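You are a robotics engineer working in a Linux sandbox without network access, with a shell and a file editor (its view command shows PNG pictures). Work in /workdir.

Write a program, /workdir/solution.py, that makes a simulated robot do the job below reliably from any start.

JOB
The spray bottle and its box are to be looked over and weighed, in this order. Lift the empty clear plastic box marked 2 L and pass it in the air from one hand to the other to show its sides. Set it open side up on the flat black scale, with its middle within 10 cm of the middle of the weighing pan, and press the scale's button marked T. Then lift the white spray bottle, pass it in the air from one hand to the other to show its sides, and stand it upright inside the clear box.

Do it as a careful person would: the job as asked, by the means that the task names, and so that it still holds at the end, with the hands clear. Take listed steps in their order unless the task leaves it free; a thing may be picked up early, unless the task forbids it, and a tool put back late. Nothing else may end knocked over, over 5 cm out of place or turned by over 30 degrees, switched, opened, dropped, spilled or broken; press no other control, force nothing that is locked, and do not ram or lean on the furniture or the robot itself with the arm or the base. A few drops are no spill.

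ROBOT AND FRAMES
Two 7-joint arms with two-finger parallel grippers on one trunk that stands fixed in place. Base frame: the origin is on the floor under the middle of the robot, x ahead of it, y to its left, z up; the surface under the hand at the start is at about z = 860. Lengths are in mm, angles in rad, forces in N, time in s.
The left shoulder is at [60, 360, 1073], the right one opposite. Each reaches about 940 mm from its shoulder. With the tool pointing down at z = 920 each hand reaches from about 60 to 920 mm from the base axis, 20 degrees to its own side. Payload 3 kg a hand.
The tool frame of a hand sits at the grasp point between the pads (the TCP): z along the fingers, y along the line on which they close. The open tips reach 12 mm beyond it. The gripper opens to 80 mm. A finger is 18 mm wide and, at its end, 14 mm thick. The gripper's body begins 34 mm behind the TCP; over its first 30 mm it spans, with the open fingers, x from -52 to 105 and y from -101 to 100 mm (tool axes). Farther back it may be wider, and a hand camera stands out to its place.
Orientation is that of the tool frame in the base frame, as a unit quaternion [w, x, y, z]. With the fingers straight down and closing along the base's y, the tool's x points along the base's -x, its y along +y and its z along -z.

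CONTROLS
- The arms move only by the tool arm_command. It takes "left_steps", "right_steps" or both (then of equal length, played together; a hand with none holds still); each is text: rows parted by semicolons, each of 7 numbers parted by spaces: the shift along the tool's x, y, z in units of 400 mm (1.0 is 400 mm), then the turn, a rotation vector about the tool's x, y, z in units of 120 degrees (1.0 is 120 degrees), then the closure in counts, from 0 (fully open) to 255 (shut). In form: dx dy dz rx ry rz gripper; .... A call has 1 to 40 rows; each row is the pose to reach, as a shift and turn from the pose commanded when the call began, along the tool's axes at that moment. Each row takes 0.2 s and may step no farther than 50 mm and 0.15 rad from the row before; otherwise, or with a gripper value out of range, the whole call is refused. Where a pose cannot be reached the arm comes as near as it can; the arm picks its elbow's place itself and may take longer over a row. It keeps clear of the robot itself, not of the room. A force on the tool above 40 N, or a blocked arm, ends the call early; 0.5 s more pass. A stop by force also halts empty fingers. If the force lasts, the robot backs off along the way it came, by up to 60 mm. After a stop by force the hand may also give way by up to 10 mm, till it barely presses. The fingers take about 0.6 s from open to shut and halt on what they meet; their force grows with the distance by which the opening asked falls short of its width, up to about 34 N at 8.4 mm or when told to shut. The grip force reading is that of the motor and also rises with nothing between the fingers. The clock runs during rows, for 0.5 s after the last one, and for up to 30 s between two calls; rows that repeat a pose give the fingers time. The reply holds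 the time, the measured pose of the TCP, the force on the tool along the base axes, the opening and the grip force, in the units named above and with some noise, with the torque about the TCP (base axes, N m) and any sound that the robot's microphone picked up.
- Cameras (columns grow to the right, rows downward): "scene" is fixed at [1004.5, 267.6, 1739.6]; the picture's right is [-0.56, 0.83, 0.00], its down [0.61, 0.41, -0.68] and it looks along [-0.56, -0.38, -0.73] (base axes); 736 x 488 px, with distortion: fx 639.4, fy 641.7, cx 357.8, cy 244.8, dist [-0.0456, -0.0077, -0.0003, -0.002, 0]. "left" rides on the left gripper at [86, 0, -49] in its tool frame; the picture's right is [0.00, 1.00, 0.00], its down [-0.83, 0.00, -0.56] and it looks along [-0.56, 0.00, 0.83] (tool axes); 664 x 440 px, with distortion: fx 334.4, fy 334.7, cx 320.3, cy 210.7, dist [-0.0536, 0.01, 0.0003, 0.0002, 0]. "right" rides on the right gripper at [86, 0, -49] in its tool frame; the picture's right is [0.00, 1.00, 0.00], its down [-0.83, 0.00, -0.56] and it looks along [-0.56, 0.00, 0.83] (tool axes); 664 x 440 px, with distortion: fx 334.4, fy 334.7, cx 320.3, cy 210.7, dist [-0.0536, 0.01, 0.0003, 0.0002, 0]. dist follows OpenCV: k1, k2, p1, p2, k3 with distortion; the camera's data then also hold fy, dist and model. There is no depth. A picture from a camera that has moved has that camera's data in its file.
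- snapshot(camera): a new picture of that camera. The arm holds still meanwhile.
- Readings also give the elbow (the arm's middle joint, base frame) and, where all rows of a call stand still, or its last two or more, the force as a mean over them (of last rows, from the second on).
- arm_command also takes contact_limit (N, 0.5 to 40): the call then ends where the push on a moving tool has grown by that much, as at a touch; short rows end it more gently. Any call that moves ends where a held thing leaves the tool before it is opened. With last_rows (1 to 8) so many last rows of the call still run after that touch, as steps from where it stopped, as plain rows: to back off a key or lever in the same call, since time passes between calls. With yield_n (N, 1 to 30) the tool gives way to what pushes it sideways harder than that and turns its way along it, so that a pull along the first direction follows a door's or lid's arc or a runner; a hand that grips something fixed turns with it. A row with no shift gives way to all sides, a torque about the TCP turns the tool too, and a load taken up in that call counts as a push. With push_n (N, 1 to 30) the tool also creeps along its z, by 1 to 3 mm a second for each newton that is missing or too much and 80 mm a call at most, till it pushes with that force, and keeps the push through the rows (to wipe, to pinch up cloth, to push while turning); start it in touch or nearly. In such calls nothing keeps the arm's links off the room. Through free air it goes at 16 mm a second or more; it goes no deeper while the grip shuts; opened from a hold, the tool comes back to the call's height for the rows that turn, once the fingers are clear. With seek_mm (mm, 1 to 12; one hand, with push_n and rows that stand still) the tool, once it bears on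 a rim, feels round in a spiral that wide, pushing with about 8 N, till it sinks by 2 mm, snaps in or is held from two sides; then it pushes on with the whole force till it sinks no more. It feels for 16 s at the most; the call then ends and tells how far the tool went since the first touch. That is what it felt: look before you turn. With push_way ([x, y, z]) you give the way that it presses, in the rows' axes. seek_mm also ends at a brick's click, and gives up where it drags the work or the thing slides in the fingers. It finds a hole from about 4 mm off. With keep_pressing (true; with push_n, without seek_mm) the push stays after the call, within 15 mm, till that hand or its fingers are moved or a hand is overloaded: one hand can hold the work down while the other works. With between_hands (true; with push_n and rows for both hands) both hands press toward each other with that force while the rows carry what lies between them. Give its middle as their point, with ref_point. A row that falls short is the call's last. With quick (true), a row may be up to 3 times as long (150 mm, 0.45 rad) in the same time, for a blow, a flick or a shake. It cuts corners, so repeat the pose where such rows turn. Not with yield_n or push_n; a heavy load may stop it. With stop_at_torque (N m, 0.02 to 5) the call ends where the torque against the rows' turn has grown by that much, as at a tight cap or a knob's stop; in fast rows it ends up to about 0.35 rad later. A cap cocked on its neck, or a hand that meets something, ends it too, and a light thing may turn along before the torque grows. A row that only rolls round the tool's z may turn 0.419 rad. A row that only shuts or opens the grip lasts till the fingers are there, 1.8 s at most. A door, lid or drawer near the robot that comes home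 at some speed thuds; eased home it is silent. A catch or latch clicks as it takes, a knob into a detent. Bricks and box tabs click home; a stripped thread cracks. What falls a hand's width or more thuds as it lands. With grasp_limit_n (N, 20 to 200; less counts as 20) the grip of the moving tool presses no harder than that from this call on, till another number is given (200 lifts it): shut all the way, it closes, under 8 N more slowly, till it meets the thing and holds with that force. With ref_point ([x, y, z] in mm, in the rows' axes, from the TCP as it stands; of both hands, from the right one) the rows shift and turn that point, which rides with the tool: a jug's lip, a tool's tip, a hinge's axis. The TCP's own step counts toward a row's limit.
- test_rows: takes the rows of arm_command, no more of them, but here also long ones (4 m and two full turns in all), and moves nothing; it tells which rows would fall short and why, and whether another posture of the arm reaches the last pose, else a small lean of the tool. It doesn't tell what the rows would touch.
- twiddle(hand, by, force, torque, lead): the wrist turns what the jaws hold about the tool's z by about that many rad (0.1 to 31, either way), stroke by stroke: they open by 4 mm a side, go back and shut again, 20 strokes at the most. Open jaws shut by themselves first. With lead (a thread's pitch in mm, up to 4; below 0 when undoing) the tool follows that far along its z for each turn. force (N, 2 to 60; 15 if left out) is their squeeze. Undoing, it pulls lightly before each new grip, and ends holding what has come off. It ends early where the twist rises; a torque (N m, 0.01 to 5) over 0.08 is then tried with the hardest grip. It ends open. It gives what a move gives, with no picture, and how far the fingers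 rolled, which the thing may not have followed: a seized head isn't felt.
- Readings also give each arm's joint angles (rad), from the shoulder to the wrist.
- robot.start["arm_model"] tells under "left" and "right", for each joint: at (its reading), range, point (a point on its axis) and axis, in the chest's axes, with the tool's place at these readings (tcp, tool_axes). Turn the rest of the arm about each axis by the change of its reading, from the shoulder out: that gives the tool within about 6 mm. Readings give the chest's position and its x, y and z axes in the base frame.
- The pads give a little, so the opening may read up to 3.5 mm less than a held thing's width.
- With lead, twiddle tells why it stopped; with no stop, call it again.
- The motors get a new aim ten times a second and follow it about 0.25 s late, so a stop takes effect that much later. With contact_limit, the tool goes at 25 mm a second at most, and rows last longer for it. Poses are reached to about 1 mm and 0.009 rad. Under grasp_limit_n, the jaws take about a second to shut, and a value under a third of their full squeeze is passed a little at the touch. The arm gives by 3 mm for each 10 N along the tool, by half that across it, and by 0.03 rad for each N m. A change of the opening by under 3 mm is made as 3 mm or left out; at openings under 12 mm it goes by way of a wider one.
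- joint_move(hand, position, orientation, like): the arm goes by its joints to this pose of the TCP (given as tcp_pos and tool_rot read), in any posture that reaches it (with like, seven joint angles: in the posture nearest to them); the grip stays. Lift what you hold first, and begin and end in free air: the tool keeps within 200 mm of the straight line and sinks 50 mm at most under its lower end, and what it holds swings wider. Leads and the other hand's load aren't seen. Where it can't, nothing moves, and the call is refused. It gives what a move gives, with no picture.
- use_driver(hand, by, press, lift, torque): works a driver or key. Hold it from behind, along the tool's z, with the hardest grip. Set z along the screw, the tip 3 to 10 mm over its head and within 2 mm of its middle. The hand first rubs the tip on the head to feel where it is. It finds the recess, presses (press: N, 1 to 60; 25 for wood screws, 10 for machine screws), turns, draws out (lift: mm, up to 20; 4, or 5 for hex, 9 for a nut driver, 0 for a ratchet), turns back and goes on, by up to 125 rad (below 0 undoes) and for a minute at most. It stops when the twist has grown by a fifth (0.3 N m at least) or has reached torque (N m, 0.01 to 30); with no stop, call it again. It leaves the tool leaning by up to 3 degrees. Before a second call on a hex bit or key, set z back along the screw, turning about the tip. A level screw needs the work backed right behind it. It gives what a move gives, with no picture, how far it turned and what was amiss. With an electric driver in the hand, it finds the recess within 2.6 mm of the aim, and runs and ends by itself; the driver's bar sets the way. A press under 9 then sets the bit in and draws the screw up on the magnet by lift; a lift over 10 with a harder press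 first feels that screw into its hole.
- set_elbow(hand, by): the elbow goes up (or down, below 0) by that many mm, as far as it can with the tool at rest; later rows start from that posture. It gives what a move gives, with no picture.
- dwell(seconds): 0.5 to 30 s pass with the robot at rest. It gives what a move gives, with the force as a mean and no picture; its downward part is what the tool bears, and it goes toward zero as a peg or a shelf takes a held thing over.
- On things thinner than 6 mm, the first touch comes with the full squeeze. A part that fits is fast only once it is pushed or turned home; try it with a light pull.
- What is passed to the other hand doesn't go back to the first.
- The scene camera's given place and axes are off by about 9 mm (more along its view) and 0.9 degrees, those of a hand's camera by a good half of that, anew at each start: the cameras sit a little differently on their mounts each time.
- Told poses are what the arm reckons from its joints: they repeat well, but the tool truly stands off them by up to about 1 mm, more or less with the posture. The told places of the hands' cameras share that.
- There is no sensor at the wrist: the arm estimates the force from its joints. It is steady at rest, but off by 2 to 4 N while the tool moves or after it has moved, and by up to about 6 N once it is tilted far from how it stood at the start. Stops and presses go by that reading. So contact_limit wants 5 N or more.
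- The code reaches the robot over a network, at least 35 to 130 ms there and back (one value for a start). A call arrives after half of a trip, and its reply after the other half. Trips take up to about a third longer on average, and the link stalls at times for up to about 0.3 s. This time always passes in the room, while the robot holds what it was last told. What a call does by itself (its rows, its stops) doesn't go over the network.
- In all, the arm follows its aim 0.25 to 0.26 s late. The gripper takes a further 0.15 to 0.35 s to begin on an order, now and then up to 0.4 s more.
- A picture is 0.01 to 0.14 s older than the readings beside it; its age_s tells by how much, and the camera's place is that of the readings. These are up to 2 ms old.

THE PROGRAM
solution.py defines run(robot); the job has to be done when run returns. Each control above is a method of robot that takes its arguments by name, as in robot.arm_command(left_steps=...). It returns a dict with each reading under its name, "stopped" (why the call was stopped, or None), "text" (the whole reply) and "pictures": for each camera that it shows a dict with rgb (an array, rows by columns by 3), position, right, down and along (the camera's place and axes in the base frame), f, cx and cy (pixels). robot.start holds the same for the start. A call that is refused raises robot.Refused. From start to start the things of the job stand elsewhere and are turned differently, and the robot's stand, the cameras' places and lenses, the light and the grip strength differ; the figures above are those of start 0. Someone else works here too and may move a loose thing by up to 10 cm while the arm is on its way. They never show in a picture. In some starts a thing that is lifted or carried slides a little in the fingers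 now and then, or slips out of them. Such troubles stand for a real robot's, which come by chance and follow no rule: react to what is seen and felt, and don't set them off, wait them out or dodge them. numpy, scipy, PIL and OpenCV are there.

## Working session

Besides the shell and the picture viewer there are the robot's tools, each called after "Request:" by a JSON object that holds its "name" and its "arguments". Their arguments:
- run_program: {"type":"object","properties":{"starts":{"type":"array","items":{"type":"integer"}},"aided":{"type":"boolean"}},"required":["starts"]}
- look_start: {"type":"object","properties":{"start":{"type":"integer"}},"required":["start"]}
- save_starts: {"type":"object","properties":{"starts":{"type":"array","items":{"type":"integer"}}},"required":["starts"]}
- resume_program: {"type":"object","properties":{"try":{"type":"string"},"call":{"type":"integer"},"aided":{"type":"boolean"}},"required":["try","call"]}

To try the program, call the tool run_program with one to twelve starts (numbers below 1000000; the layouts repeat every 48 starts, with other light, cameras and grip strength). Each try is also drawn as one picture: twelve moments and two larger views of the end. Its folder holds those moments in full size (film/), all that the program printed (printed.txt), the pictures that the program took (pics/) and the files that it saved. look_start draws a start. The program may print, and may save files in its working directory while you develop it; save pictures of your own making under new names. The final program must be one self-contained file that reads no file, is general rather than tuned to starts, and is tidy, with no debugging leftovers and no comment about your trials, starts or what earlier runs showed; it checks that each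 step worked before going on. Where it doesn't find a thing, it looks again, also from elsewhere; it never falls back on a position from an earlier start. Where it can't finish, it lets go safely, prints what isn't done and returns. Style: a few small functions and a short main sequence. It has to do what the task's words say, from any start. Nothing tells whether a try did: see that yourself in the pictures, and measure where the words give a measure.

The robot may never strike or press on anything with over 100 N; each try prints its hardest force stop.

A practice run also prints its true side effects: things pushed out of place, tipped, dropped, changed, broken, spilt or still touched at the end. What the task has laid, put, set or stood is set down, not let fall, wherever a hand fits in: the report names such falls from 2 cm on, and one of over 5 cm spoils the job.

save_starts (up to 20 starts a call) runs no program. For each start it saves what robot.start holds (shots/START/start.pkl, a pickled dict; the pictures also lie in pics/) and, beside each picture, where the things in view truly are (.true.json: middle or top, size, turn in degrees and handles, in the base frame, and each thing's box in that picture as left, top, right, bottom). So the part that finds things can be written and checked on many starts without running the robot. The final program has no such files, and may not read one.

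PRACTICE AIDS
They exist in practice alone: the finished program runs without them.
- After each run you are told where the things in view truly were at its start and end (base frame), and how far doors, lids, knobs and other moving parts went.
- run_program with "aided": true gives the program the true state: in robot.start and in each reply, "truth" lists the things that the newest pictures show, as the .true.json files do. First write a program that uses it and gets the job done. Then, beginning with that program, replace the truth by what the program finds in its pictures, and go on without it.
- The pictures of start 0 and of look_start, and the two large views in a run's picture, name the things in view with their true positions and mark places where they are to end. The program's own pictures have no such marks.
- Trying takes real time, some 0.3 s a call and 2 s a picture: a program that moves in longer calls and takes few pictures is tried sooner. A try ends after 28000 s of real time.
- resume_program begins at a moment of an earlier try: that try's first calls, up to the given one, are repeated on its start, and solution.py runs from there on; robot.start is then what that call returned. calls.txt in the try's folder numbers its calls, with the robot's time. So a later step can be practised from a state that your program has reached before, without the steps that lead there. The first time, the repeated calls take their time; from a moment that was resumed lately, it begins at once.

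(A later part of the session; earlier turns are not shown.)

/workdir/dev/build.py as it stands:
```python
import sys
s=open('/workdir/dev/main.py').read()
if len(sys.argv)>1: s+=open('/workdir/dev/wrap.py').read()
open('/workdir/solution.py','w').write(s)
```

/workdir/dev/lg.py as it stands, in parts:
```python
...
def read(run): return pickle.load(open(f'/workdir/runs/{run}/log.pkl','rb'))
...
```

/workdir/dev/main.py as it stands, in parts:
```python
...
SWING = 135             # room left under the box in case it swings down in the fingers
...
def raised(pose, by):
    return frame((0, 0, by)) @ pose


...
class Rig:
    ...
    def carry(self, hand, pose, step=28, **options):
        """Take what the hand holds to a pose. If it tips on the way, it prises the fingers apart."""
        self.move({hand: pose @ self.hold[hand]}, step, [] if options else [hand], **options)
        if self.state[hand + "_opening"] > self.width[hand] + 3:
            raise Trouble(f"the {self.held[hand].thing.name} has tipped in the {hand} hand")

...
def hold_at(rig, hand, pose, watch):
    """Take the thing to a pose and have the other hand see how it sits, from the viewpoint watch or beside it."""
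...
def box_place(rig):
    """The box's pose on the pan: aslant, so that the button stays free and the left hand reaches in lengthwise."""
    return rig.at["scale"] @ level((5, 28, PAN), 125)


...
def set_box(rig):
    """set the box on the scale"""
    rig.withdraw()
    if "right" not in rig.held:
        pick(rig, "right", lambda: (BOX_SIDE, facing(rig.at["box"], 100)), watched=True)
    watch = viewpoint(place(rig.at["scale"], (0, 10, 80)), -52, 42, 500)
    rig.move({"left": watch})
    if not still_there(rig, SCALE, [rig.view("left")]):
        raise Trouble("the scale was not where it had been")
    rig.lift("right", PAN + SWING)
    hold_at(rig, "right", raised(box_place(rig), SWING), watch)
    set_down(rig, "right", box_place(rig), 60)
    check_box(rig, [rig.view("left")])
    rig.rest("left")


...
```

```bash
cd /workdir && cut -c1-190 runs/051_start252/printed.txt | grep -v '^ *$' | head -70
```

```text
BEFORE 3.2 {'name': 'finished parts box', 'centre': [541.0, 32.0, 995.0], 'size': [251.0, 171.0, 82.0], 'yaw': -90.0, 'tilt': 2, 'foot_top_z': [950.0, 1041.0]}
STEP set_box
  l 110.6 [ 646   99 1364] e1/0.5 Fz 2.3 op 80.1 q 0.3 0.3 0.1 1.0 0.1 1.7 -0.5  
  l 113.8 [ 441  370 1300] e1/0.6 Fz 2.3 op 80.1 q 0.1 -0.5 -0.1 2.0 -0.0 1.7 -0.0  
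  l 117.1 [ 663   78 1248] e1/0.5 Fz 2.3 op 80.1 q 0.3 0.2 0.1 1.4 0.1 1.3 -0.5  
FIT v1 scale (833 -150 860 y0 t0.0) -> (833 -146 860 y1 t0.0) q0.74/0.74 true [833.0, -150.0, 878.0] ERR [-0.3  4.3  0. ]
  r 119.2 [ 470   -4 1072] e1/0.5 Fz -2.5 op 11.9 q 0.3 -0.1 0.4 2.2 -0.1 0.9 -0.8  
Trouble while trying to set the box on the scale: the box has tipped in the right hand
  l 121.5 [ 647   99 1365] e1/0.5 Fz 1.5 op 80.1 q 0.3 0.3 0.1 1.0 0.1 1.7 -0.5  
  l 124.7 [ 442  371 1300] e2/0.5 Fz 2.1 op 80.1 q 0.1 -0.5 -0.1 2.0 -0.0 1.7 -0.0  
  r 126.2 [ 470   -4 1072] e1/0.6 Fz -2.1 op 11.4 q 0.3 -0.1 0.4 2.2 -0.1 0.8 -0.8  
  r 127.9 [ 473   -6 1073] e1/0.4 Fz -2.2 op 11.4 q 0.3 -0.1 0.4 2.2 -0.1 0.9 -0.8  
  r 130.5 [474  -5 964] e2/1.2 Fz 2.0 op 5.4 q 0.3 0.1 0.4 2.3 -0.3 0.6 -0.6  
  r 133.5 [472  -5 920] e14/0.9 Fz 1.0 op 4.6 q 0.3 0.2 0.4 2.3 -0.4 0.5 -0.5 6 stopped in row 12 (right hand): TOUCH
  r 135.4 [472  -5 920] e1/1.1 Fz -0.6 op 79.6 q 0.3 0.2 0.4 2.3 -0.4 0.5 -0.5  
  r 137.8 [ 450   -4 1038] e3/1.1 Fz -0.5 op 79.6 q 0.3 -0.1 0.5 2.3 -0.1 0.8 -0.7  
  r 140.4 [ 454   -1 1271] e8/1.3 Fz -2.0 op 79.6 q 0.3 -0.2 0.4 1.8 -0.1 1.4 -0.8  
  r 144.3 [ 440 -370 1302] e2/0.4 Fz 1.2 op 79.6 q -0.1 -0.5 0.1 2.0 0.0 1.7 -0.0  
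STEP set_box
  r 148.3 [ 449   -5 1269] e1/0.4 Fz -0.4 op 79.6 q 0.4 -0.2 0.4 1.8 -0.1 1.4 -0.8  
  l 148.3 [ 467  242 1247] e2/0.4 Fz 3.4 op 80.1 q 0.4 -0.5 -0.1 2.1 0.1 1.4 -1.0  
FIT v2 box (543 30 860 y90 t0.0) -> (563 52 860 y91 t0.0) q0.35/0.35 true [553.0, 57.0, 901.0] y-100.0 t0 ERR [10.4 -4.9 -0. ]
DETECT v2 box (553 56 860 y81 t0.0) ['0.35/0.35', '0.48/0.48', '0.00/0.00', '0.24/0.20', '0.14/0.14', '0.00/0.00', '0.00/0.00', '0.21/0.21', '0.13/0.13'] true [553.0, 57.0, 901.0] y-100.0 t0
  r 151.5 [ 453   37 1270] e1/0.4 Fz -0.4 op 79.6 q 0.4 -0.1 0.5 1.7 -0.1 1.4 -0.6  
  l 151.5 [ 554  281 1247] e1/0.7 Fz 2.5 op 80.1 q 0.4 -0.2 -0.3 1.9 0.1 1.5 -1.5  
FIT v3 box (553 56 860 y81 t0.0) -> (549 55 860 y78 t0.0) q0.44/0.44 true [553.0, 57.0, 901.0] y-100.0 t0 ERR [-4.1 -1.9 -0. ]
  r 154.2 [ 453   36 1035] e1/0.4 Fz 1.4 op 79.6 q 0.4 0.0 0.5 2.2 -0.2 0.9 -0.4  
  l 154.2 [ 553  281 1247] e1/0.6 Fz 2.2 op 80.1 q 0.4 -0.2 -0.3 1.9 0.1 1.5 -1.5  
FIT v4 box (549 55 860 y78 t0.0) -> (548 54 860 y78 t0.0) q0.43/0.43 true [553.0, 57.0, 901.0] y-100.0 t0 ERR [-4.5 -2.5 -0. ]
  r 156.1 [466  34 972] e1/0.4 Fz 0.4 op 79.6 q 0.4 0.1 0.4 2.2 -0.4 0.7 -0.4  
  l 156.1 [ 553  281 1247] e1/0.6 Fz 2.0 op 80.1 q 0.4 -0.2 -0.3 1.9 0.1 1.5 -1.5  
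FIT v5 box (548 54 860 y78 t0.0) -> (552 54 860 y80 t0.0) q0.40/0.40 true [553.0, 57.0, 901.0] y-100.0 t0 ERR [-1.2 -3.3  0. ]
  r 159.1 [477  29 918] e2/0.4 Fz 0.5 op 79.6 q 0.4 0.3 0.4 2.2 -0.5 0.6 -0.3 14 
  r 161.4 [477  29 918] e2/0.4 Fz 0.0 op 2.9 q 0.4 0.3 0.4 2.2 -0.5 0.6 -0.3  
  r 163.7 [477  29 963] e2/0.2 Fz -3.7 op 2.9 q 0.4 0.2 0.4 2.2 -0.4 0.7 -0.3  
  l 167.6 [ 442  371 1300] e2/0.2 Fz 1.3 op 80.1 q 0.1 -0.5 -0.1 2.0 -0.0 1.7 0.0  
  l 170.9 [ 662   81 1248] e1/0.2 Fz 3.3 op 80.1 q 0.3 0.2 0.1 1.4 0.1 1.3 -0.5  
FIT v7 scale (833 -146 860 y1 t0.0) -> (832 -146 860 y1 t0.0) q0.74/0.74 true [833.0, -150.0, 878.0] ERR [-0.8  4.2  0. ]
  r 173.6 [ 477   28 1071] e1/0.0 Fz -4.2 op 2.9 q 0.4 0.0 0.4 2.1 -0.2 0.9 -0.5  
  r 177.8 [ 800 -189 1071] e2/0.5 Fz -3.7 op 2.9 q -0.0 0.6 0.4 1.3 -0.1 1.1 -1.9  
FIT v8 box (837 -120 1013 y125 t0.2) -> (833 -118 1012 y125 t1.7) q0.39/0.39 true [834.0, -116.0, 1054.0] y-55.0 t0 ERR [ 0.4 -1.6 -1.2]
FIT v8 box (837 -120 1013 y125 t0.2) -> (833 -119 1012 y125 t1.8) q0.39/0.39 true [834.0, -116.0, 1054.0] y-55.0 t0 ERR [ 0.3 -1.8 -1.1]
FIT v8 box (837 -120 1013 y125 t0.2) -> (833 -120 1012 y125 t2.3) q0.38/0.38 true [834.0, -116.0, 1054.0] y-55.0 t0 ERR [ 0.5 -2.6 -1.4]
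FIT v8 box (813 -137 990 y125 t24.1) -> (832 -119 1013 y126 t2.9) q0.37/0.37 true [834.0, -116.0, 1054.0] y-55.0 t0 ERR [-0.6 -1.4  0.2]
  r 183.4 [ 802 -191  957] e2/0.4 Fz -1.3 op 2.9 q -0.0 0.7 0.3 1.4 -0.2 0.8 -1.9 6 
  r 185.2 [ 802 -191  936] e13/0.6 Fz -2.5 op 2.9 q -0.0 0.7 0.3 1.5 -0.2 0.8 -1.9 6 stopped in row 6 (right hand): TOUCH
  r 187.6 [ 802 -191  936] e1/0.5 Fz 0.1 op 60.0 q -0.0 0.7 0.3 1.5 -0.2 0.8 -1.9  
  r 190.0 [ 781 -206 1053] e0/0.1 Fz -0.8 op 60.0 q -0.1 0.5 0.4 1.5 -0.1 1.0 -1.9  
FIT v9 box (837 -118 878 y126 t0.0) -> (835 -119 878 y125 t0.0) q0.65/0.65 true [836.0, -118.0, 919.0] y-54.0 t0 ERR [-1.3 -0.8  0. ]
  l 193.4 [ 440  370 1300] e0/0.3 Fz 3.3 op 80.1 q 0.1 -0.5 -0.1 2.0 -0.0 1.7 0.0  
STEP press_tare
  r 197.4 [ 711 -215 1006] e1/0.4 Fz -1.4 op 0.0 q 0.1 0.3 0.2 1.9 0.1 0.7 -0.5  
FIT v10 scale (832 -146 860 y1 t0.0) -> (833 -151 860 y-1 t0.0) q0.71/0.35 true [833.0, -150.0, 878.0] ERR [ 0.4 -0.6  0. ]
  r 202.3 [ 734 -201  902] e0/0.4 Fz -1.7 op 0.0 q 0.1 0.5 0.1 1.8 0.0 0.5 -0.4 14 
  r 205.3 [ 734 -202  894] e5/0.5 Fz 7.6 op 0.0 q 0.1 0.6 0.1 1.8 0.0 0.5 -0.4 18 
  HEARD : click
  r 207.2 [ 711 -217 1001] e5/0.3 Fz -0.3 op 0.0 q 0.0 0.3 0.2 1.9 0.1 0.7 -0.4  
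FIT v11 scale (833 -151 860 y-1 t0.0) -> (834 -150 860 y-0 t0.0) q0.76/0.38 true [833.0, -150.0, 878.0] ERR [ 0.6 -0.3  0. ]
  r 210.2 [ 711 -217 1270] e1/0.2 Fz -0.8 op 0.0 q 0.0 0.2 0.2 1.3 0.1 1.4 -0.4  
  r 213.1 [ 440 -371 1300] e1/0.2 Fz 0.1 op 80.1 q -0.1 -0.5 0.0 2.0 0.0 1.7 -0.0  
Done: the bottle stands in the tared box on the scale.
```

```bash
cd /workdir && for d in runs/047_* runs/032_* runs/017_*; do awk '/STEP set_box/{f=1} f&&/FIT.* box /{print FILENAME, $0; exit}' $d/printed.txt | sed 's/.*start\([0-9]*\).*\(q0[^ ]*\).*/\1 \2/'; done | tr '\n' ';'; python3 dev/lg.py 051_start252 8 9
```

```text
226 q0.57/0.57;53 q0.56/0.56;65 q0.57/0.57;75 q0.52/0.52;76 q0.60/0.60;79 q0.54/0.54;10 q0.51/0.51;16 q0.54/0.54;24 q0.53/0.53;33 q0.51/0.51;47 q0.58/0.58;6 q0.54/0.54;75 q0.55/0.55;76 q0.57/0.57;78 q0.59/0.59;79 q0.57/0.57;80 q0.62/0.62;81 q0.53/0.53;82 q0.53/0.53;83 q0.55/0.55;84 q0.57/0.57;85 q0.57/0.57;86 q0.55/0.55;87 q0.56/0.56;
```

View /workdir/out/a.png

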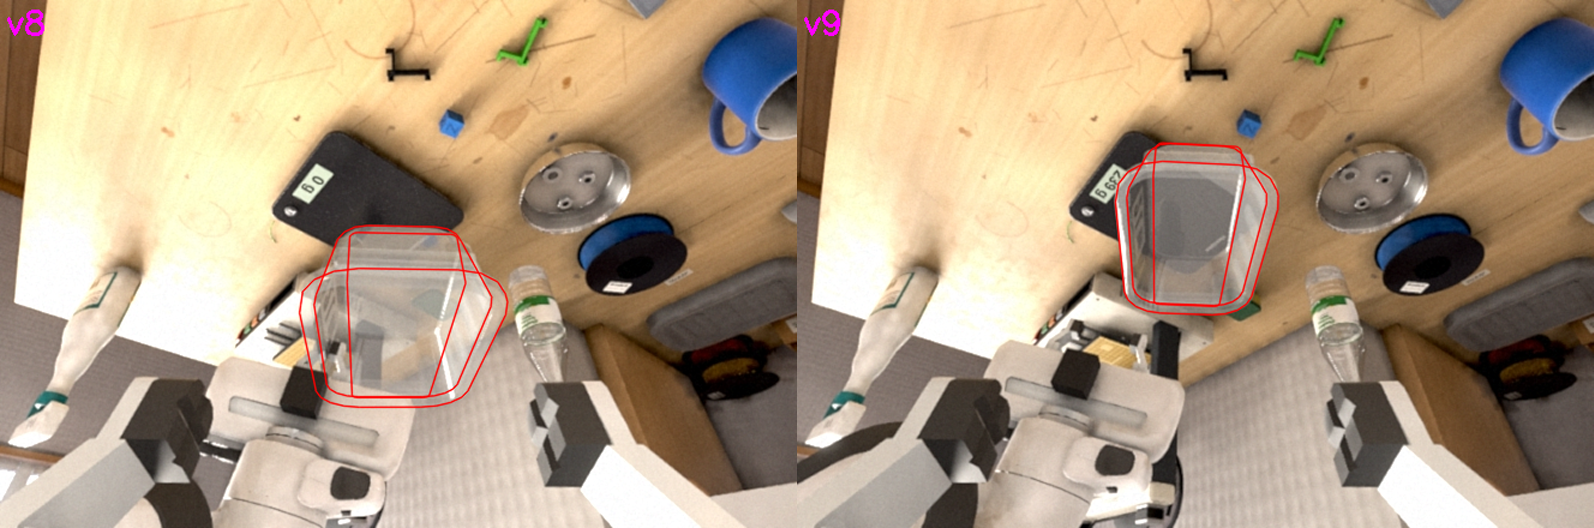

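```bash
cd /workdir && python3 - <<'E'
s=open('dev/main.py').read()
old='''    hold_at(rig, "right", raised(box_place(rig), SWING), watch)
'''
new='''    rig.carry("right", raised(box_place(rig), SWING))
    hold_at(rig, "right", raised(box_place(rig), 70), watch)
'''
assert old in s
open('dev/main.py','w').write(s.replace(old,new))
E
cp dev/main.py dev/main_v13.py; python3 dev/build.py && diff solution.py dev/main_v12.py; md5sum solution.py; python3 -c "import ast;ast.parse(open('solution.py').read())"; awk 'length>120' solution.py | wc -l
```

```text
21d20
< SWING = 135             # room left under the box in case it swings down in the fingers
716,717d714
<     rig.lift("right", PAN + SWING)
<     rig.carry("right", raised(box_place(rig), SWING))
1b0f4852232a57ca2534ed6bef5aed4c  solution.py
0
```

Request:
{"name": "run_program", "arguments": {"starts": [262,263,264,265,266,267,268,269,270,271,272,273]}}

```text
start 262: the program ran to its end; ended at 232 s after 111 calls; force stops 0; side effects: none; picture: runs/052_start262/film.png
truly, at the start (base frame, mm): finished parts box middle [507.0, 375.0, 901.0], turned 85.0 degrees; bench scale pan top [783.0, -100.0, 878.0], turned -90.0 degrees; bench scale tare button middle [679.0, -155.0, 879.0], slid to -0.0 (shut 0.0, open 2.0); spray bottle middle [575.0, -156.0, 995.0], turned -48.0 degrees; tray top [507.0, 375.0, 864.0], turned 85.0 degrees; spray bottle trigger middle [551.0, -129.0, 1085.0], turned to -0.0 degrees (shut 0.0, open 20.0); index card middle [680.0, 335.0, 861.0], turned -94.0 degrees; index card middle [685.0, 485.0, 861.0], turned -87.0 degrees; printed peg middle [670.0, 205.0, 875.0], turned -90.0 degrees; filament scrap middle [683.0, -228.0, 861.0], turned -60.0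 degrees; printed base plate middle [785.0, 315.0, 866.0], turned -86.0 degrees; thick printed peg middle [655.0, 155.0, 875.0], turned -90.0 degrees; index card middle [790.0, 480.0, 861.0], turned -97.0 degrees; bench scale middle [765.0, -100.0, 869.0], turned -90.0 degrees; printed hook middle [751.0, 171.0, 864.0], turned -65.0 degrees; model wheel middle [698.0, 632.0, 863.0], turned -84.0 degrees
truly, at the end (base frame, mm): finished parts box middle [788.0, -68.0, 919.0], turned 125.0 degrees; bench scale tare button middle [679.0, -155.0, 879.0], slid to -0.0 (shut 0.0, open 2.0); spray bottle middle [778.0, -53.0, 1017.0], turned 134.0 degrees; tray top [788.0, -68.0, 882.0], turned 125.0 degrees
truly, parts that move: bench scale tare button slides from 0 (shut) to 2 (open) mm: -0 at the start, -0 to 2 on the way, -0 at the end; spray bottle trigger turns from 0 (shut) to 20 (open) degrees: -0 at the start, -0 to -0 on the way, -0 at the end; printer file button slides from 0 (shut) to 2 (open) mm: -0 at the start, -0 to -0 on the way, -0 at the end; printer heat button slides from 0 (shut) to 2 (open) mm: -0 at the start, -0 to -0 on the way, -0 at the end; print head slides from 0 (shut) to 100 (open) mm: 90 at the start, 90 to 90 on the way, 90 at the end; printer print button slides from 0 (shut) to 2 (open) mm: -0 at the start, -0 to -0 on the way, -0 at the end; printer spool turns from 0 (shut) to 360 (open) degrees: -0 at the start, -0 to -0 on the way, -0 at the end; print bed slides from -32 (shut) to 32 (open) mm: 0 at the start, 0 to 0 on the way, 0 at the end
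Done: the bottle stands in the tared box on the scale.

start 263: the program ran to its end; ended at 224 s after 111 calls; force stops 0; side effects: none; picture: runs/052_start263/film.png
truly, at the start (base frame, mm): finished parts box middle [471.0, 106.0, 901.0], turned 164.0 degrees; bench scale pan top [783.0, -200.0, 878.0], turned -90.0 degrees; bench scale tare button middle [679.0, -255.0, 879.0], slid to -0.0 (shut 0.0, open 2.0); spray bottle middle [588.0, -348.0, 995.0], turned 95.0 degrees; tray top [471.0, 106.0, 864.0], turned 164.0 degrees; spray bottle trigger middle [591.0, -385.0, 1085.0], turned to -0.0 degrees (shut 0.0, open 20.0); printed peg middle [670.0, 105.0, 875.0], turned -90.0 degrees; thick printed peg middle [655.0, 55.0, 875.0], turned -90.0 degrees; index card middle [680.0, 235.0, 861.0], turned -94.0 degrees; printed hook middle [681.0, -16.0, 864.0], turned -140.0 degrees; printed hook middle [751.0, 71.0, 864.0], turned -65.0 degrees; printed base plate middle [785.0, 215.0, 866.0], turned -86.0 degrees; printed test cube middle [760.0, -35.0, 870.0], turned -75.0 degrees; index card middle [685.0, 385.0, 861.0], turned -87.0 degrees; filament scrap middle [683.0, -328.0, 861.0], turned -60.0 degrees; index card middle [790.0, 380.0, 861.0], turned -97.0 degrees
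truly, at the end (base frame, mm): finished parts box middle [788.0, -168.0, 919.0], turned -54.0 degrees; bench scale pan top [783.0, -200.0, 878.0], turned -90.0 degrees; bench scale tare button middle [679.0, -255.0, 879.0], slid to -0.0 (shut 0.0, open 2.0); spray bottle middle [777.0, -153.0, 1017.0], turned 134.0 degrees; tray top [788.0, -168.0, 882.0], turned -54.0 degrees
truly, parts that move: bench scale tare button slides from 0 (shut) to 2 (open) mm: -0 at the start, -0 to 2 on the way, -0 at the end; spray bottle trigger turns from 0 (shut) to 20 (open) degrees: -0 at the start, -0 to -0 on the way, -0 at the end; printer file button slides from 0 (shut) to 2 (open) mm: -0 at the start, -0 to -0 on the way, -0 at the end; printer heat button slides from 0 (shut) to 2 (open) mm: -0 at the start, -0 to -0 on the way, -0 at the end; print head slides from 0 (shut) to 100 (open) mm: 90 at the start, 90 to 90 on the way, 90 at the end; printer spool turns from 0 (shut) to 360 (open) degrees: -0 at the start, -0 to -0 on the way, -0 at the end; print bed slides from -32 (shut) to 32 (open) mm: 0 at the start, 0 to 0 on the way, 0 at the end; printer carriage slides from -55 (shut) to 30 (open) mm: 0 at the start, 0 to 0 on the way, 0 at the end
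Done: the bottle stands in the tared box on the scale.

start 264: the program ran to its end; ended at 243 s after 116 calls; force stops 0; side effects: none; picture: runs/052_start264/film.png
truly, at the start (base frame, mm): finished parts box middle [432.0, 231.0, 901.0], turned -171.0 degrees; bench scale pan top [733.0, -150.0, 878.0], turned -90.0 degrees; bench scale tare button middle [629.0, -205.0, 879.0], slid to -0.0 (shut 0.0, open 2.0); spray bottle middle [441.0, -152.0, 995.0], turned -55.0 degrees; tray top [432.0, 231.0, 864.0], turned -171.0 degrees; spray bottle trigger middle [420.0, -122.0, 1085.0], turned to -0.0 degrees (shut 0.0, open 20.0); print head middle [841.0, -452.0, 1080.0], slid to 90.0 (shut 0.0, open 100.0); filament scrap middle [633.0, -278.0, 861.0], turned -60.0 degrees; printed peg middle [620.0, 155.0, 875.0], turned -90.0 degrees; printer file button middle [702.0, -444.0, 889.0], slid to -0.0 (shut 0.0, open 2.0); thick printed peg middle [605.0, 105.0, 875.0], turned -90.0 degrees; index card middle [630.0, 285.0, 861.0], turned -94.0 degrees; printer heat button middle [702.0, -476.0, 889.0], slid to -0.0 (shut 0.0, open 2.0); bench scale middle [715.0, -150.0, 869.0], turned -90.0 degrees; print bed middle [820.0, -450.0, 933.0], slid to 0.0 (shut -32.0, open 32.0); printer print button middle [702.0, -508.0, 889.0], slid to -0.0 (shut 0.0, open 2.0)
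truly, at the end (base frame, mm): finished parts box middle [739.0, -118.0, 919.0], turned -54.0 degrees; bench scale pan top [733.0, -150.0, 878.0], turned -90.0 degrees; bench scale tare button middle [629.0, -205.0, 879.0], slid to -0.0 (shut 0.0, open 2.0); spray bottle middle [724.0, -101.0, 1017.0], turned 135.0 degrees; tray top [739.0, -118.0, 882.0], turned -54.0 degrees; spray bottle trigger middle [750.0, -127.0, 1107.0], turned to -0.0 degrees (shut 0.0, open 20.0)
truly, parts that move: bench scale tare button slides from 0 (shut) to 2 (open) mm: -0 at the start, -0 to 2 on the way, -0 at the end; spray bottle trigger turns from 0 (shut) to 20 (open) degrees: -0 at the start, -0 to -0 on the way, -0 at the end; print head slides from 0 (shut) to 100 (open) mm: 90 at the start, 90 to 90 on the way, 90 at the end; printer file button slides from 0 (shut) to 2 (open) mm: -0 at the start, -0 to -0 on the way, -0 at the end; printer heat button slides from 0 (shut) to 2 (open) mm: -0 at the start, -0 to -0 on the way, -0 at the end; print bed slides from -32 (shut) to 32 (open) mm: 0 at the start, 0 to 0 on the way, 0 at the end; printer print button slides from 0 (shut) to 2 (open) mm: -0 at the start, -0 to -0 on the way, -0 at the end; printer carriage slides from -55 (shut) to 30 (open) mm: 0 at the start, 0 to 0 on the way, 0 at the end
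Done: the bottle stands in the tared box on the scale.

start 265: the program ran to its end; ended at 231 s after 112 calls; force stops 0; side effects: none; picture: runs/052_start265/film.png
truly, at the start (base frame, mm): finished parts box middle [551.0, 286.0, 901.0], turned 115.0 degrees; bench scale pan top [833.0, -150.0, 878.0], turned -90.0 degrees; bench scale tare button middle [729.0, -205.0, 879.0], slid to -0.0 (shut 0.0, open 2.0); spray bottle middle [611.0, -76.0, 995.0], turned -79.0 degrees; tray top [551.0, 286.0, 864.0], turned 115.0 degrees; spray bottle trigger middle [604.0, -40.0, 1085.0], turned to -0.0 degrees (shut 0.0, open 20.0); printed peg middle [720.0, 155.0, 875.0], turned -90.0 degrees; index card middle [730.0, 285.0, 861.0], turned -94.0 degrees; thick printed peg middle [705.0, 105.0, 875.0], turned -90.0 degrees; filament scrap middle [733.0, -278.0, 861.0], turned -60.0 degrees; index card middle [735.0, 435.0, 861.0], turned -87.0 degrees; printed base plate middle [835.0, 265.0, 866.0], turned -86.0 degrees; printed hook middle [731.0, 34.0, 864.0], turned -140.0 degrees; bench scale middle [815.0, -150.0, 869.0], turned -90.0 degrees; printed hook middle [801.0, 121.0, 864.0], turned -65.0 degrees
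truly, at the end (base frame, mm): finished parts box middle [839.0, -115.0, 919.0], turned 126.0 degrees; bench scale pan top [833.0, -150.0, 878.0], turned -90.0 degrees; bench scale tare button middle [729.0, -205.0, 879.0], slid to -0.0 (shut 0.0, open 2.0); spray bottle middle [827.0, -99.0, 1017.0], turned 135.0 degrees; tray top [839.0, -115.0, 882.0], turned 126.0 degrees
truly, parts that move: bench scale tare button slides from 0 (shut) to 2 (open) mm: -0 at the start, -0 to 2 on the way, -0 at the end; spray bottle trigger turns from 0 (shut) to 20 (open) degrees: -0 at the start, -0 to -0 on the way, -0 at the end; print head slides from 0 (shut) to 100 (open) mm: 90 at the start, 90 to 90 on the way, 90 at the end; printer power switch turns from -11 (shut) to 11 (open) degrees: -11 at the start, -11 to -11 on the way, -11 at the end; print bed slides from -32 (shut) to 32 (open) mm: 0 at the start, 0 to 0 on the way, 0 at the end; printer carriage slides from -55 (shut) to 30 (open) mm: 0 at the start, 0 to 0 on the way, 0 at the end; printer spool turns from 0 (shut) to 360 (open) degrees: -0 at the start, -0 to -0 on the way, -0 at the end; printer file button slides from 0 (shut) to 2 (open) mm: -0 at the start, -0 to -0 on the way, -0 at the end
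Done: the bottle stands in the tared box on the scale.

start 266: the program ran to its end; ended at 224 s after 110 calls; force stops 0; side effects: none; picture: runs/052_start266/film.png
truly, at the start (base frame, mm): finished parts box middle [432.0, 409.0, 901.0], turned -69.0 degrees; bench scale pan top [733.0, -100.0, 878.0], turned -90.0 degrees; bench scale tare button middle [629.0, -155.0, 879.0], slid to -0.0 (shut 0.0, open 2.0); spray bottle middle [512.0, -29.0, 995.0], turned -113.0 degrees; tray top [432.0, 409.0, 864.0], turned -69.0 degrees; spray bottle trigger middle [526.0, 5.0, 1085.0], turned to -0.0 degrees (shut 0.0, open 20.0); bench scale middle [715.0, -100.0, 869.0], turned -90.0 degrees; filament scrap middle [633.0, -228.0, 861.0], turned -60.0 degrees; index card middle [630.0, 335.0, 861.0], turned -94.0 degrees; index card middle [635.0, 485.0, 861.0], turned -87.0 degrees; print head middle [841.0, -402.0, 1080.0], slid to 90.0 (shut 0.0, open 100.0); printed test cube middle [710.0, 65.0, 870.0], turned -75.0 degrees; printed hook middle [631.0, 84.0, 864.0], turned -140.0 degrees; printer spool middle [908.0, -400.0, 1138.0], turned to -0.0 degrees (shut 0.0, open 360.0); lid middle [1010.0, -60.0, 1070.0], turned -90.0 degrees; filament scrap middle [809.0, -202.0, 861.0], turned 20.0 degrees
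truly, at the end (base frame, mm): finished parts box middle [739.0, -67.0, 919.0], turned -54.0 degrees; bench scale tare button middle [629.0, -155.0, 879.0], slid to -0.0 (shut 0.0, open 2.0); spray bottle middle [729.0, -51.0, 1017.0], turned 134.0 degrees; tray top [739.0, -67.0, 882.0], turned -54.0 degrees
truly, parts that move: bench scale tare button slides from 0 (shut) to 2 (open) mm: -0 at the start, -0 to 2 on the way, -0 at the end; spray bottle trigger turns from 0 (shut) to 20 (open) degrees: -0 at the start, -0 to -0 on the way, -0 at the end; print head slides from 0 (shut) to 100 (open) mm: 90 at the start, 90 to 90 on the way, 90 at the end; printer spool turns from 0 (shut) to 360 (open) degrees: -0 at the start, -0 to -0 on the way, -0 at the end; printer file button slides from 0 (shut) to 2 (open) mm: -0 at the start, -0 to -0 on the way, -0 at the end; printer heat button slides from 0 (shut) to 2 (open) mm: -0 at the start, -0 to -0 on the way, -0 at the end; print bed slides from -32 (shut) to 32 (open) mm: 0 at the start, 0 to 0 on the way, 0 at the end; printer carriage slides from -55 (shut) to 30 (open) mm: 0 at the start, 0 to 0 on the way, 0 at the end
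Done: the bottle stands in the tared box on the scale.

start 267: the program ran to its end; ended at 250 s after 128 calls; force stops 0; side effects: none; picture: runs/052_start267/film.png
truly, at the start (base frame, mm): finished parts box middle [454.0, 239.0, 901.0], turned -92.0 degrees; bench scale pan top [783.0, -200.0, 878.0], turned -90.0 degrees; bench scale tare button middle [679.0, -255.0, 879.0], slid to -0.0 (shut 0.0, open 2.0); spray bottle middle [521.0, -275.0, 995.0], turned -159.0 degrees; tray top [454.0, 239.0, 864.0], turned -92.0 degrees; spray bottle trigger middle [556.0, -262.0, 1085.0], turned to -0.0 degrees (shut 0.0, open 20.0); thick printed peg middle [655.0, 55.0, 875.0], turned -90.0 degrees; printed peg middle [670.0, 105.0, 875.0], turned -90.0 degrees; index card middle [680.0, 235.0, 861.0], turned -94.0 degrees; printed hook middle [681.0, -16.0, 864.0], turned -140.0 degrees; printed hook middle [751.0, 71.0, 864.0], turned -65.0 degrees; printed test cube middle [760.0, -35.0, 870.0], turned -75.0 degrees; filament scrap middle [683.0, -328.0, 861.0], turned -60.0 degrees; printed base plate middle [785.0, 215.0, 866.0], turned -86.0 degrees; index card middle [685.0, 385.0, 861.0], turned -87.0 degrees
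truly, at the end (base frame, mm): finished parts box middle [787.0, -164.0, 919.0], turned -54.0 degrees; bench scale pan top [783.0, -200.0, 878.0], turned -90.0 degrees; bench scale tare button middle [679.0, -255.0, 879.0], slid to -0.0 (shut 0.0, open 2.0); spray bottle middle [778.0, -150.0, 1017.0], turned 135.0 degrees; tray top [787.0, -164.0, 882.0], turned -54.0 degrees
truly, parts that move: bench scale tare button slides from 0 (shut) to 2 (open) mm: -0 at the start, -0 to 2 on the way, -0 at the end; spray bottle trigger turns from 0 (shut) to 20 (open) degrees: -0 at the start, -0 to -0 on the way, -0 at the end; print head slides from 0 (shut) to 100 (open) mm: 90 at the start, 90 to 90 on the way, 90 at the end; printer spool turns from 0 (shut) to 360 (open) degrees: -0 at the start, -0 to -0 on the way, -0 at the end; print bed slides from -32 (shut) to 32 (open) mm: 0 at the start, 0 to 0 on the way, 0 at the end; printer carriage slides from -55 (shut) to 30 (open) mm: 0 at the start, 0 to 0 on the way, 0 at the end; printer power switch turns from -11 (shut) to 11 (open) degrees: -11 at the start, -11 to -11 on the way, -11 at the end; printer print button slides from 0 (shut) to 2 (open) mm: -0 at the start, -0 to -0 on the way, -0 at the end
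The bottle slid in the right hand and is taken anew.
Done: the bottle stands in the tared box on the scale.

start 268: the program ran to its end; ended at 230 s after 112 calls; force stops 0; side effects: none; picture: runs/052_start268/film.png
truly, at the start (base frame, mm): finished parts box middle [582.0, 277.0, 901.0], turned 85.0 degrees; bench scale pan top [833.0, -150.0, 878.0], turned -90.0 degrees; bench scale tare button middle [729.0, -205.0, 879.0], slid to -0.0 (shut 0.0, open 2.0); spray bottle middle [495.0, -245.0, 995.0], turned -109.0 degrees; tray top [582.0, 277.0, 864.0], turned 85.0 degrees; spray bottle trigger middle [507.0, -210.0, 1085.0], turned to -0.0 degrees (shut 0.0, open 20.0); filament scrap middle [733.0, -278.0, 861.0], turned -60.0 degrees; printed peg middle [720.0, 155.0, 875.0], turned -90.0 degrees; thick printed peg middle [705.0, 105.0, 875.0], turned -90.0 degrees; index card middle [730.0, 285.0, 861.0], turned -94.0 degrees; print head middle [941.0, -452.0, 1080.0], slid to 90.0 (shut 0.0, open 100.0); printer file button middle [802.0, -444.0, 889.0], slid to -0.0 (shut 0.0, open 2.0); printer heat button middle [802.0, -476.0, 889.0], slid to -0.0 (shut 0.0, open 2.0); bench scale middle [815.0, -150.0, 869.0], turned -90.0 degrees; printed hook middle [731.0, 34.0, 864.0], turned -140.0 degrees; printer print button middle [802.0, -508.0, 889.0], slid to -0.0 (shut 0.0, open 2.0)
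truly, at the end (base frame, mm): finished parts box middle [840.0, -118.0, 919.0], turned 125.0 degrees; bench scale pan top [833.0, -150.0, 878.0], turned -90.0 degrees; bench scale tare button middle [729.0, -205.0, 879.0], slid to -0.0 (shut 0.0, open 2.0); spray bottle middle [829.0, -104.0, 1017.0], turned 134.0 degrees; tray top [840.0, -118.0, 882.0], turned 125.0 degrees
truly, parts that move: bench scale tare button slides from 0 (shut) to 2 (open) mm: -0 at the start, -0 to 2 on the way, -0 at the end; spray bottle trigger turns from 0 (shut) to 20 (open) degrees: -0 at the start, -0 to -0 on the way, -0 at the end; print head slides from 0 (shut) to 100 (open) mm: 90 at the start, 90 to 90 on the way, 90 at the end; printer file button slides from 0 (shut) to 2 (open) mm: -0 at the start, -0 to -0 on the way, -0 at the end; printer heat button slides from 0 (shut) to 2 (open) mm: -0 at the start, -0 to -0 on the way, -0 at the end; printer print button slides from 0 (shut) to 2 (open) mm: -0 at the start, -0 to -0 on the way, -0 at the end; print bed slides from -32 (shut) to 32 (open) mm: 0 at the start, 0 to 0 on the way, 0 at the end; printer power switch turns from -11 (shut) to 11 (open) degrees: -11 at the start, -11 to -11 on the way, -11 at the end
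Done: the bottle stands in the tared box on the scale.

start 269: the program ran to its end; ended at 244 s after 120 calls; force stops 0; side effects: none; picture: runs/052_start269/film.png
truly, at the start (base frame, mm): finished parts box middle [557.0, 76.0, 901.0], turned -75.0 degrees; bench scale pan top [833.0, -200.0, 878.0], turned -90.0 degrees; bench scale tare button middle [729.0, -255.0, 879.0], slid to -0.0 (shut 0.0, open 2.0); spray bottle middle [648.0, -291.0, 995.0], turned -82.0 degrees; tray top [557.0, 76.0, 864.0], turned -75.0 degrees; spray bottle trigger middle [642.0, -254.0, 1085.0], turned to -0.0 degrees (shut 0.0, open 20.0); printed peg middle [720.0, 105.0, 875.0], turned -90.0 degrees; thick printed peg middle [705.0, 55.0, 875.0], turned -90.0 degrees; index card middle [730.0, 235.0, 861.0], turned -94.0 degrees; filament scrap middle [733.0, -328.0, 861.0], turned -60.0 degrees; printed hook middle [801.0, 71.0, 864.0], turned -65.0 degrees; printed base plate middle [835.0, 215.0, 866.0], turned -86.0 degrees; printed hook middle [731.0, -16.0, 864.0], turned -140.0 degrees; printer file button middle [802.0, -494.0, 889.0], slid to -0.0 (shut 0.0, open 2.0); print head middle [941.0, -502.0, 1080.0], slid to 90.0 (shut 0.0, open 100.0); index card middle [735.0, 385.0, 861.0], turned -87.0 degrees
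truly, at the end (base frame, mm): finished parts box middle [838.0, -165.0, 919.0], turned -53.0 degrees; bench scale pan top [833.0, -200.0, 878.0], turned -90.0 degrees; bench scale tare button middle [729.0, -255.0, 879.0], slid to -0.0 (shut 0.0, open 2.0); spray bottle middle [828.0, -148.0, 1017.0], turned 135.0 degrees; tray top [838.0, -165.0, 882.0], turned -53.0 degrees
truly, parts that move: bench scale tare button slides from 0 (shut) to 2 (open) mm: -0 at the start, -0 to 2 on the way, -0 at the end; spray bottle trigger turns from 0 (shut) to 20 (open) degrees: -0 at the start, -0 to -0 on the way, -0 at the end; printer file button slides from 0 (shut) to 2 (open) mm: -0 at the start, -0 to -0 on the way, -0 at the end; print head slides from 0 (shut) to 100 (open) mm: 90 at the start, 90 to 90 on the way, 90 at the end; printer heat button slides from 0 (shut) to 2 (open) mm: -0 at the start, -0 to -0 on the way, -0 at the end; printer print button slides from 0 (shut) to 2 (open) mm: -0 at the start, -0 to -0 on the way, -0 at the end; printer power switch turns from -11 (shut) to 11 (open) degrees: -11 at the start, -11 to -11 on the way, -11 at the end; printer spool turns from 0 (shut) to 360 (open) degrees: -0 at the start, -0 to -0 on the way, -0 at the end
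Done: the bottle stands in the tared box on the scale.

start 270: the program ran to its end; ended at 421 s after 256 calls; force stops 0; side effects: spray tipped; spray was dropped, not set down; picture: runs/052_start270/film.png
truly, at the start (base frame, mm): finished parts box middle [480.0, 172.0, 901.0], turned -170.0 degrees; bench scale pan top [783.0, -200.0, 878.0], turned -90.0 degrees; bench scale tare button middle [679.0, -255.0, 879.0], slid to -0.0 (shut 0.0, open 2.0); spray bottle middle [516.0, -271.0, 995.0], turned 141.0 degrees; tray top [480.0, 172.0, 864.0], turned -170.0 degrees; spray bottle trigger middle [544.0, -294.0, 1085.0], turned to -0.0 degrees (shut 0.0, open 20.0); printed peg middle [670.0, 105.0, 875.0], turned -90.0 degrees; index card middle [680.0, 235.0, 861.0], turned -94.0 degrees; thick printed peg middle [655.0, 55.0, 875.0], turned -90.0 degrees; printed base plate middle [785.0, 215.0, 866.0], turned -86.0 degrees; printed hook middle [751.0, 71.0, 864.0], turned -65.0 degrees; index card middle [685.0, 385.0, 861.0], turned -87.0 degrees; printed hook middle [681.0, -16.0, 864.0], turned -140.0 degrees; filament scrap middle [683.0, -328.0, 861.0], turned -60.0 degrees; printed test cube middle [760.0, -35.0, 870.0], turned -75.0 degrees; print head middle [891.0, -501.0, 1080.0], slid to 90.0 (shut 0.0, open 100.0)
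truly, at the end (base frame, mm): finished parts box middle [786.0, -168.0, 919.0], turned -53.0 degrees; bench scale pan top [783.0, -200.0, 878.0], turned -90.0 degrees; bench scale tare button middle [679.0, -255.0, 879.0], slid to -0.0 (shut 0.0, open 2.0); spray bottle middle [710.0, -668.0, 887.0], turned 63.0 degrees; tray top [786.0, -168.0, 882.0], turned -53.0 degrees
truly, parts that move: bench scale tare button slides from 0 (shut) to 2 (open) mm: -0 at the start, -0 to 2 on the way, -0 at the end; spray bottle trigger turns from 0 (shut) to 20 (open) degrees: -0 at the start, -0 to -0 on the way, -0 at the end; print head slides from 0 (shut) to 100 (open) mm: 90 at the start, 90 to 90 on the way, 90 at the end; printer file button slides from 0 (shut) to 2 (open) mm: -0 at the start, -0 to -0 on the way, -0 at the end; printer heat button slides from 0 (shut) to 2 (open) mm: -0 at the start, -0 to -0 on the way, -0 at the end; printer print button slides from 0 (shut) to 2 (open) mm: -0 at the start, -0 to -0 on the way, -0 at the end; printer spool turns from 0 (shut) to 360 (open) degrees: -0 at the start, -0 to -0 on the way, 0 at the end; print bed slides from -32 (shut) to 32 (open) mm: 0 at the start, 0 to 0 on the way, 0 at the end
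The bottle slid in the right hand and is taken anew.
Trouble while trying to pass the bottle from the right hand to the left: the bottle slipped out of the right hand
Trouble while trying to pass the bottle from the right hand to the left: the bottle is not to be seen standing anywhere
Trouble while trying to pass the bottle from the right hand to the left: the bottle is not to be seen standing anywhere
Trouble while trying to pass the bottle from the right hand to the left: the bottle is not to be seen standing anywhere
Trouble while trying to pass the bottle from the right hand to the left: the bottle is not to be seen standing anywhere
Trouble while trying to pass the bottle from the right hand to the left: the bottle is not to be seen standing anywhere
Trouble while trying to pass the bottle from the right hand to the left: the bottle is not to be seen standing anywhere
Trouble while trying to pass the bottle from the right hand to the left: the bottle is not to be seen standing anywhere
Not done: pass the bottle from the right hand to the left; stand the bottle in the box; see the bottle upright in the box, with the hands clear

start 271: the program ran to its end; ended at 224 s after 110 calls; force stops 0; side effects: none; picture: runs/052_start271/film.png
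truly, at the start (base frame, mm): finished parts box middle [451.0, 137.0, 901.0], turned 85.0 degrees; bench scale pan top [783.0, -100.0, 878.0], turned -90.0 degrees; bench scale tare button middle [679.0, -155.0, 879.0], slid to -0.0 (shut 0.0, open 2.0); spray bottle middle [455.0, -130.0, 995.0], turned 16.0 degrees; tray top [451.0, 137.0, 864.0], turned 85.0 degrees; spray bottle trigger middle [419.0, -140.0, 1085.0], turned to -0.0 degrees (shut 0.0, open 20.0); thick printed peg middle [655.0, 155.0, 875.0], turned -90.0 degrees; printed peg middle [670.0, 205.0, 875.0], turned -90.0 degrees; filament scrap middle [683.0, -228.0, 861.0], turned -60.0 degrees; printed hook middle [681.0, 84.0, 864.0], turned -140.0 degrees; printer file button middle [752.0, -394.0, 889.0], slid to -0.0 (shut 0.0, open 2.0); index card middle [680.0, 335.0, 861.0], turned -94.0 degrees; printer heat button middle [752.0, -426.0, 889.0], slid to -0.0 (shut 0.0, open 2.0); printed hook middle [751.0, 171.0, 864.0], turned -65.0 degrees; printer print button middle [752.0, -458.0, 889.0], slid to -0.0 (shut 0.0, open 2.0); print head middle [891.0, -401.0, 1080.0], slid to 90.0 (shut 0.0, open 100.0)
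truly, at the end (base frame, mm): finished parts box middle [787.0, -67.0, 919.0], turned 125.0 degrees; bench scale tare button middle [679.0, -155.0, 879.0], slid to -0.0 (shut 0.0, open 2.0); spray bottle middle [775.0, -51.0, 1017.0], turned 134.0 degrees; tray top [787.0, -67.0, 882.0], turned 125.0 degrees
truly, parts that move: bench scale tare button slides from 0 (shut) to 2 (open) mm: -0 at the start, -0 to 2 on the way, -0 at the end; spray bottle trigger turns from 0 (shut) to 20 (open) degrees: -0 at the start, -0 to -0 on the way, -0 at the end; printer file button slides from 0 (shut) to 2 (open) mm: -0 at the start, -0 to -0 on the way, -0 at the end; printer heat button slides from 0 (shut) to 2 (open) mm: -0 at the start, -0 to -0 on the way, -0 at the end; printer print button slides from 0 (shut) to 2 (open) mm: -0 at the start, -0 to -0 on the way, -0 at the end; print head slides from 0 (shut) to 100 (open) mm: 90 at the start, 90 to 90 on the way, 90 at the end; printer power switch turns from -11 (shut) to 11 (open) degrees: -11 at the start, -11 to -11 on the way, -11 at the end; print bed slides from -32 (shut) to 32 (open) mm: 0 at the start, 0 to 0 on the way, 0 at the end
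Done: the bottle stands in the tared box on the scale.

start 272: the program ran to its end; ended at 220 s after 109 calls; force stops 0; side effects: none; picture: runs/052_start272/film.png
truly, at the start (base frame, mm): finished parts box middle [498.0, 348.0, 901.0], turned 114.0 degrees; bench scale pan top [783.0, -150.0, 878.0], turned -90.0 degrees; bench scale tare button middle [679.0, -205.0, 879.0], slid to -0.0 (shut 0.0, open 2.0); spray bottle middle [445.0, -266.0, 995.0], turned -17.0 degrees; tray top [498.0, 348.0, 864.0], turned 114.0 degrees; spray bottle trigger middle [409.0, -256.0, 1085.0], turned to -0.0 degrees (shut 0.0, open 20.0); filament scrap middle [683.0, -278.0, 861.0], turned -60.0 degrees; print head middle [891.0, -452.0, 1080.0], slid to 90.0 (shut 0.0, open 100.0); index card middle [680.0, 285.0, 861.0], turned -94.0 degrees; bench scale middle [765.0, -150.0, 869.0], turned -90.0 degrees; printed peg middle [670.0, 155.0, 875.0], turned -90.0 degrees; thick printed peg middle [655.0, 105.0, 875.0], turned -90.0 degrees; printer file button middle [752.0, -444.0, 889.0], slid to -0.0 (shut 0.0, open 2.0); printer spool middle [958.0, -450.0, 1138.0], turned to -0.0 degrees (shut 0.0, open 360.0); index card middle [685.0, 435.0, 861.0], turned -87.0 degrees; printer heat button middle [752.0, -476.0, 889.0], slid to -0.0 (shut 0.0, open 2.0)
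truly, at the end (base frame, mm): finished parts box middle [790.0, -117.0, 919.0], turned 125.0 degrees; bench scale pan top [783.0, -150.0, 878.0], turned -90.0 degrees; bench scale tare button middle [679.0, -205.0, 879.0], slid to -0.0 (shut 0.0, open 2.0); spray bottle middle [782.0, -104.0, 1017.0], turned 133.0 degrees; tray top [790.0, -117.0, 882.0], turned 125.0 degrees
truly, parts that move: bench scale tare button slides from 0 (shut) to 2 (open) mm: -0 at the start, -0 to 2 on the way, -0 at the end; spray bottle trigger turns from 0 (shut) to 20 (open) degrees: -0 at the start, -0 to -0 on the way, -0 at the end; print head slides from 0 (shut) to 100 (open) mm: 90 at the start, 90 to 90 on the way, 90 at the end; printer file button slides from 0 (shut) to 2 (open) mm: -0 at the start, -0 to -0 on the way, -0 at the end; printer spool turns from 0 (shut) to 360 (open) degrees: -0 at the start, -0 to -0 on the way, -0 at the end; printer heat button slides from 0 (shut) to 2 (open) mm: -0 at the start, -0 to -0 on the way, -0 at the end; print bed slides from -32 (shut) to 32 (open) mm: 0 at the start, 0 to 0 on the way, 0 at the end; printer print button slides from 0 (shut) to 2 (open) mm: -0 at the start, -0 to -0 on the way, -0 at the end
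Done: the bottle stands in the tared box on the scale.

start 273: the program ran to its end; ended at 225 s after 110 calls; force stops 0; side effects: none; picture: runs/052_start273/film.png
truly, at the start (base frame, mm): finished parts box middle [399.0, 329.0, 901.0], turned 102.0 degrees; bench scale pan top [733.0, -150.0, 878.0], turned -90.0 degrees; bench scale tare button middle [629.0, -205.0, 879.0], slid to -0.0 (shut 0.0, open 2.0); spray bottle middle [517.0, -198.0, 995.0], turned 171.0 degrees; tray top [399.0, 329.0, 864.0], turned 102.0 degrees; spray bottle trigger middle [554.0, -204.0, 1085.0], turned to -0.0 degrees (shut 0.0, open 20.0); filament scrap middle [633.0, -278.0, 861.0], turned -60.0 degrees; index card middle [630.0, 285.0, 861.0], turned -94.0 degrees; bench scale middle [715.0, -150.0, 869.0], turned -90.0 degrees; printed peg middle [620.0, 155.0, 875.0], turned -90.0 degrees; thick printed peg middle [605.0, 105.0, 875.0], turned -90.0 degrees; print head middle [841.0, -452.0, 1080.0], slid to 90.0 (shut 0.0, open 100.0); index card middle [635.0, 435.0, 861.0], turned -87.0 degrees; printer file button middle [702.0, -444.0, 889.0], slid to -0.0 (shut 0.0, open 2.0); printed base plate middle [735.0, 265.0, 866.0], turned -86.0 degrees; filament scrap middle [809.0, -252.0, 861.0], turned 20.0 degrees
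truly, at the end (base frame, mm): finished parts box middle [740.0, -117.0, 919.0], turned 126.0 degrees; bench scale pan top [733.0, -150.0, 878.0], turned -90.0 degrees; bench scale tare button middle [629.0, -205.0, 879.0], slid to -0.0 (shut 0.0, open 2.0); spray bottle middle [727.0, -101.0, 1017.0], turned 134.0 degrees; tray top [740.0, -117.0, 882.0], turned 126.0 degrees; spray bottle trigger middle [752.0, -128.0, 1107.0], turned to -0.0 degrees (shut 0.0, open 20.0)
truly, parts that move: bench scale tare button slides from 0 (shut) to 2 (open) mm: -0 at the start, -0 to 2 on the way, -0 at the end; spray bottle trigger turns from 0 (shut) to 20 (open) degrees: -0 at the start, -0 to -0 on the way, -0 at the end; print head slides from 0 (shut) to 100 (open) mm: 90 at the start, 90 to 90 on the way, 90 at the end; printer file button slides from 0 (shut) to 2 (open) mm: -0 at the start, -0 to -0 on the way, -0 at the end; printer heat button slides from 0 (shut) to 2 (open) mm: -0 at the start, -0 to -0 on the way, -0 at the end; print bed slides from -32 (shut) to 32 (open) mm: 0 at the start, 0 to 0 on the way, 0 at the end; printer print button slides from 0 (shut) to 2 (open) mm: -0 at the start, -0 to -0 on the way, -0 at the end; printer spool turns from 0 (shut) to 360 (open) degrees: -0 at the start, -0 to -0 on the way, -0 at the end
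Done: the bottle stands in the tared box on the scale.
```

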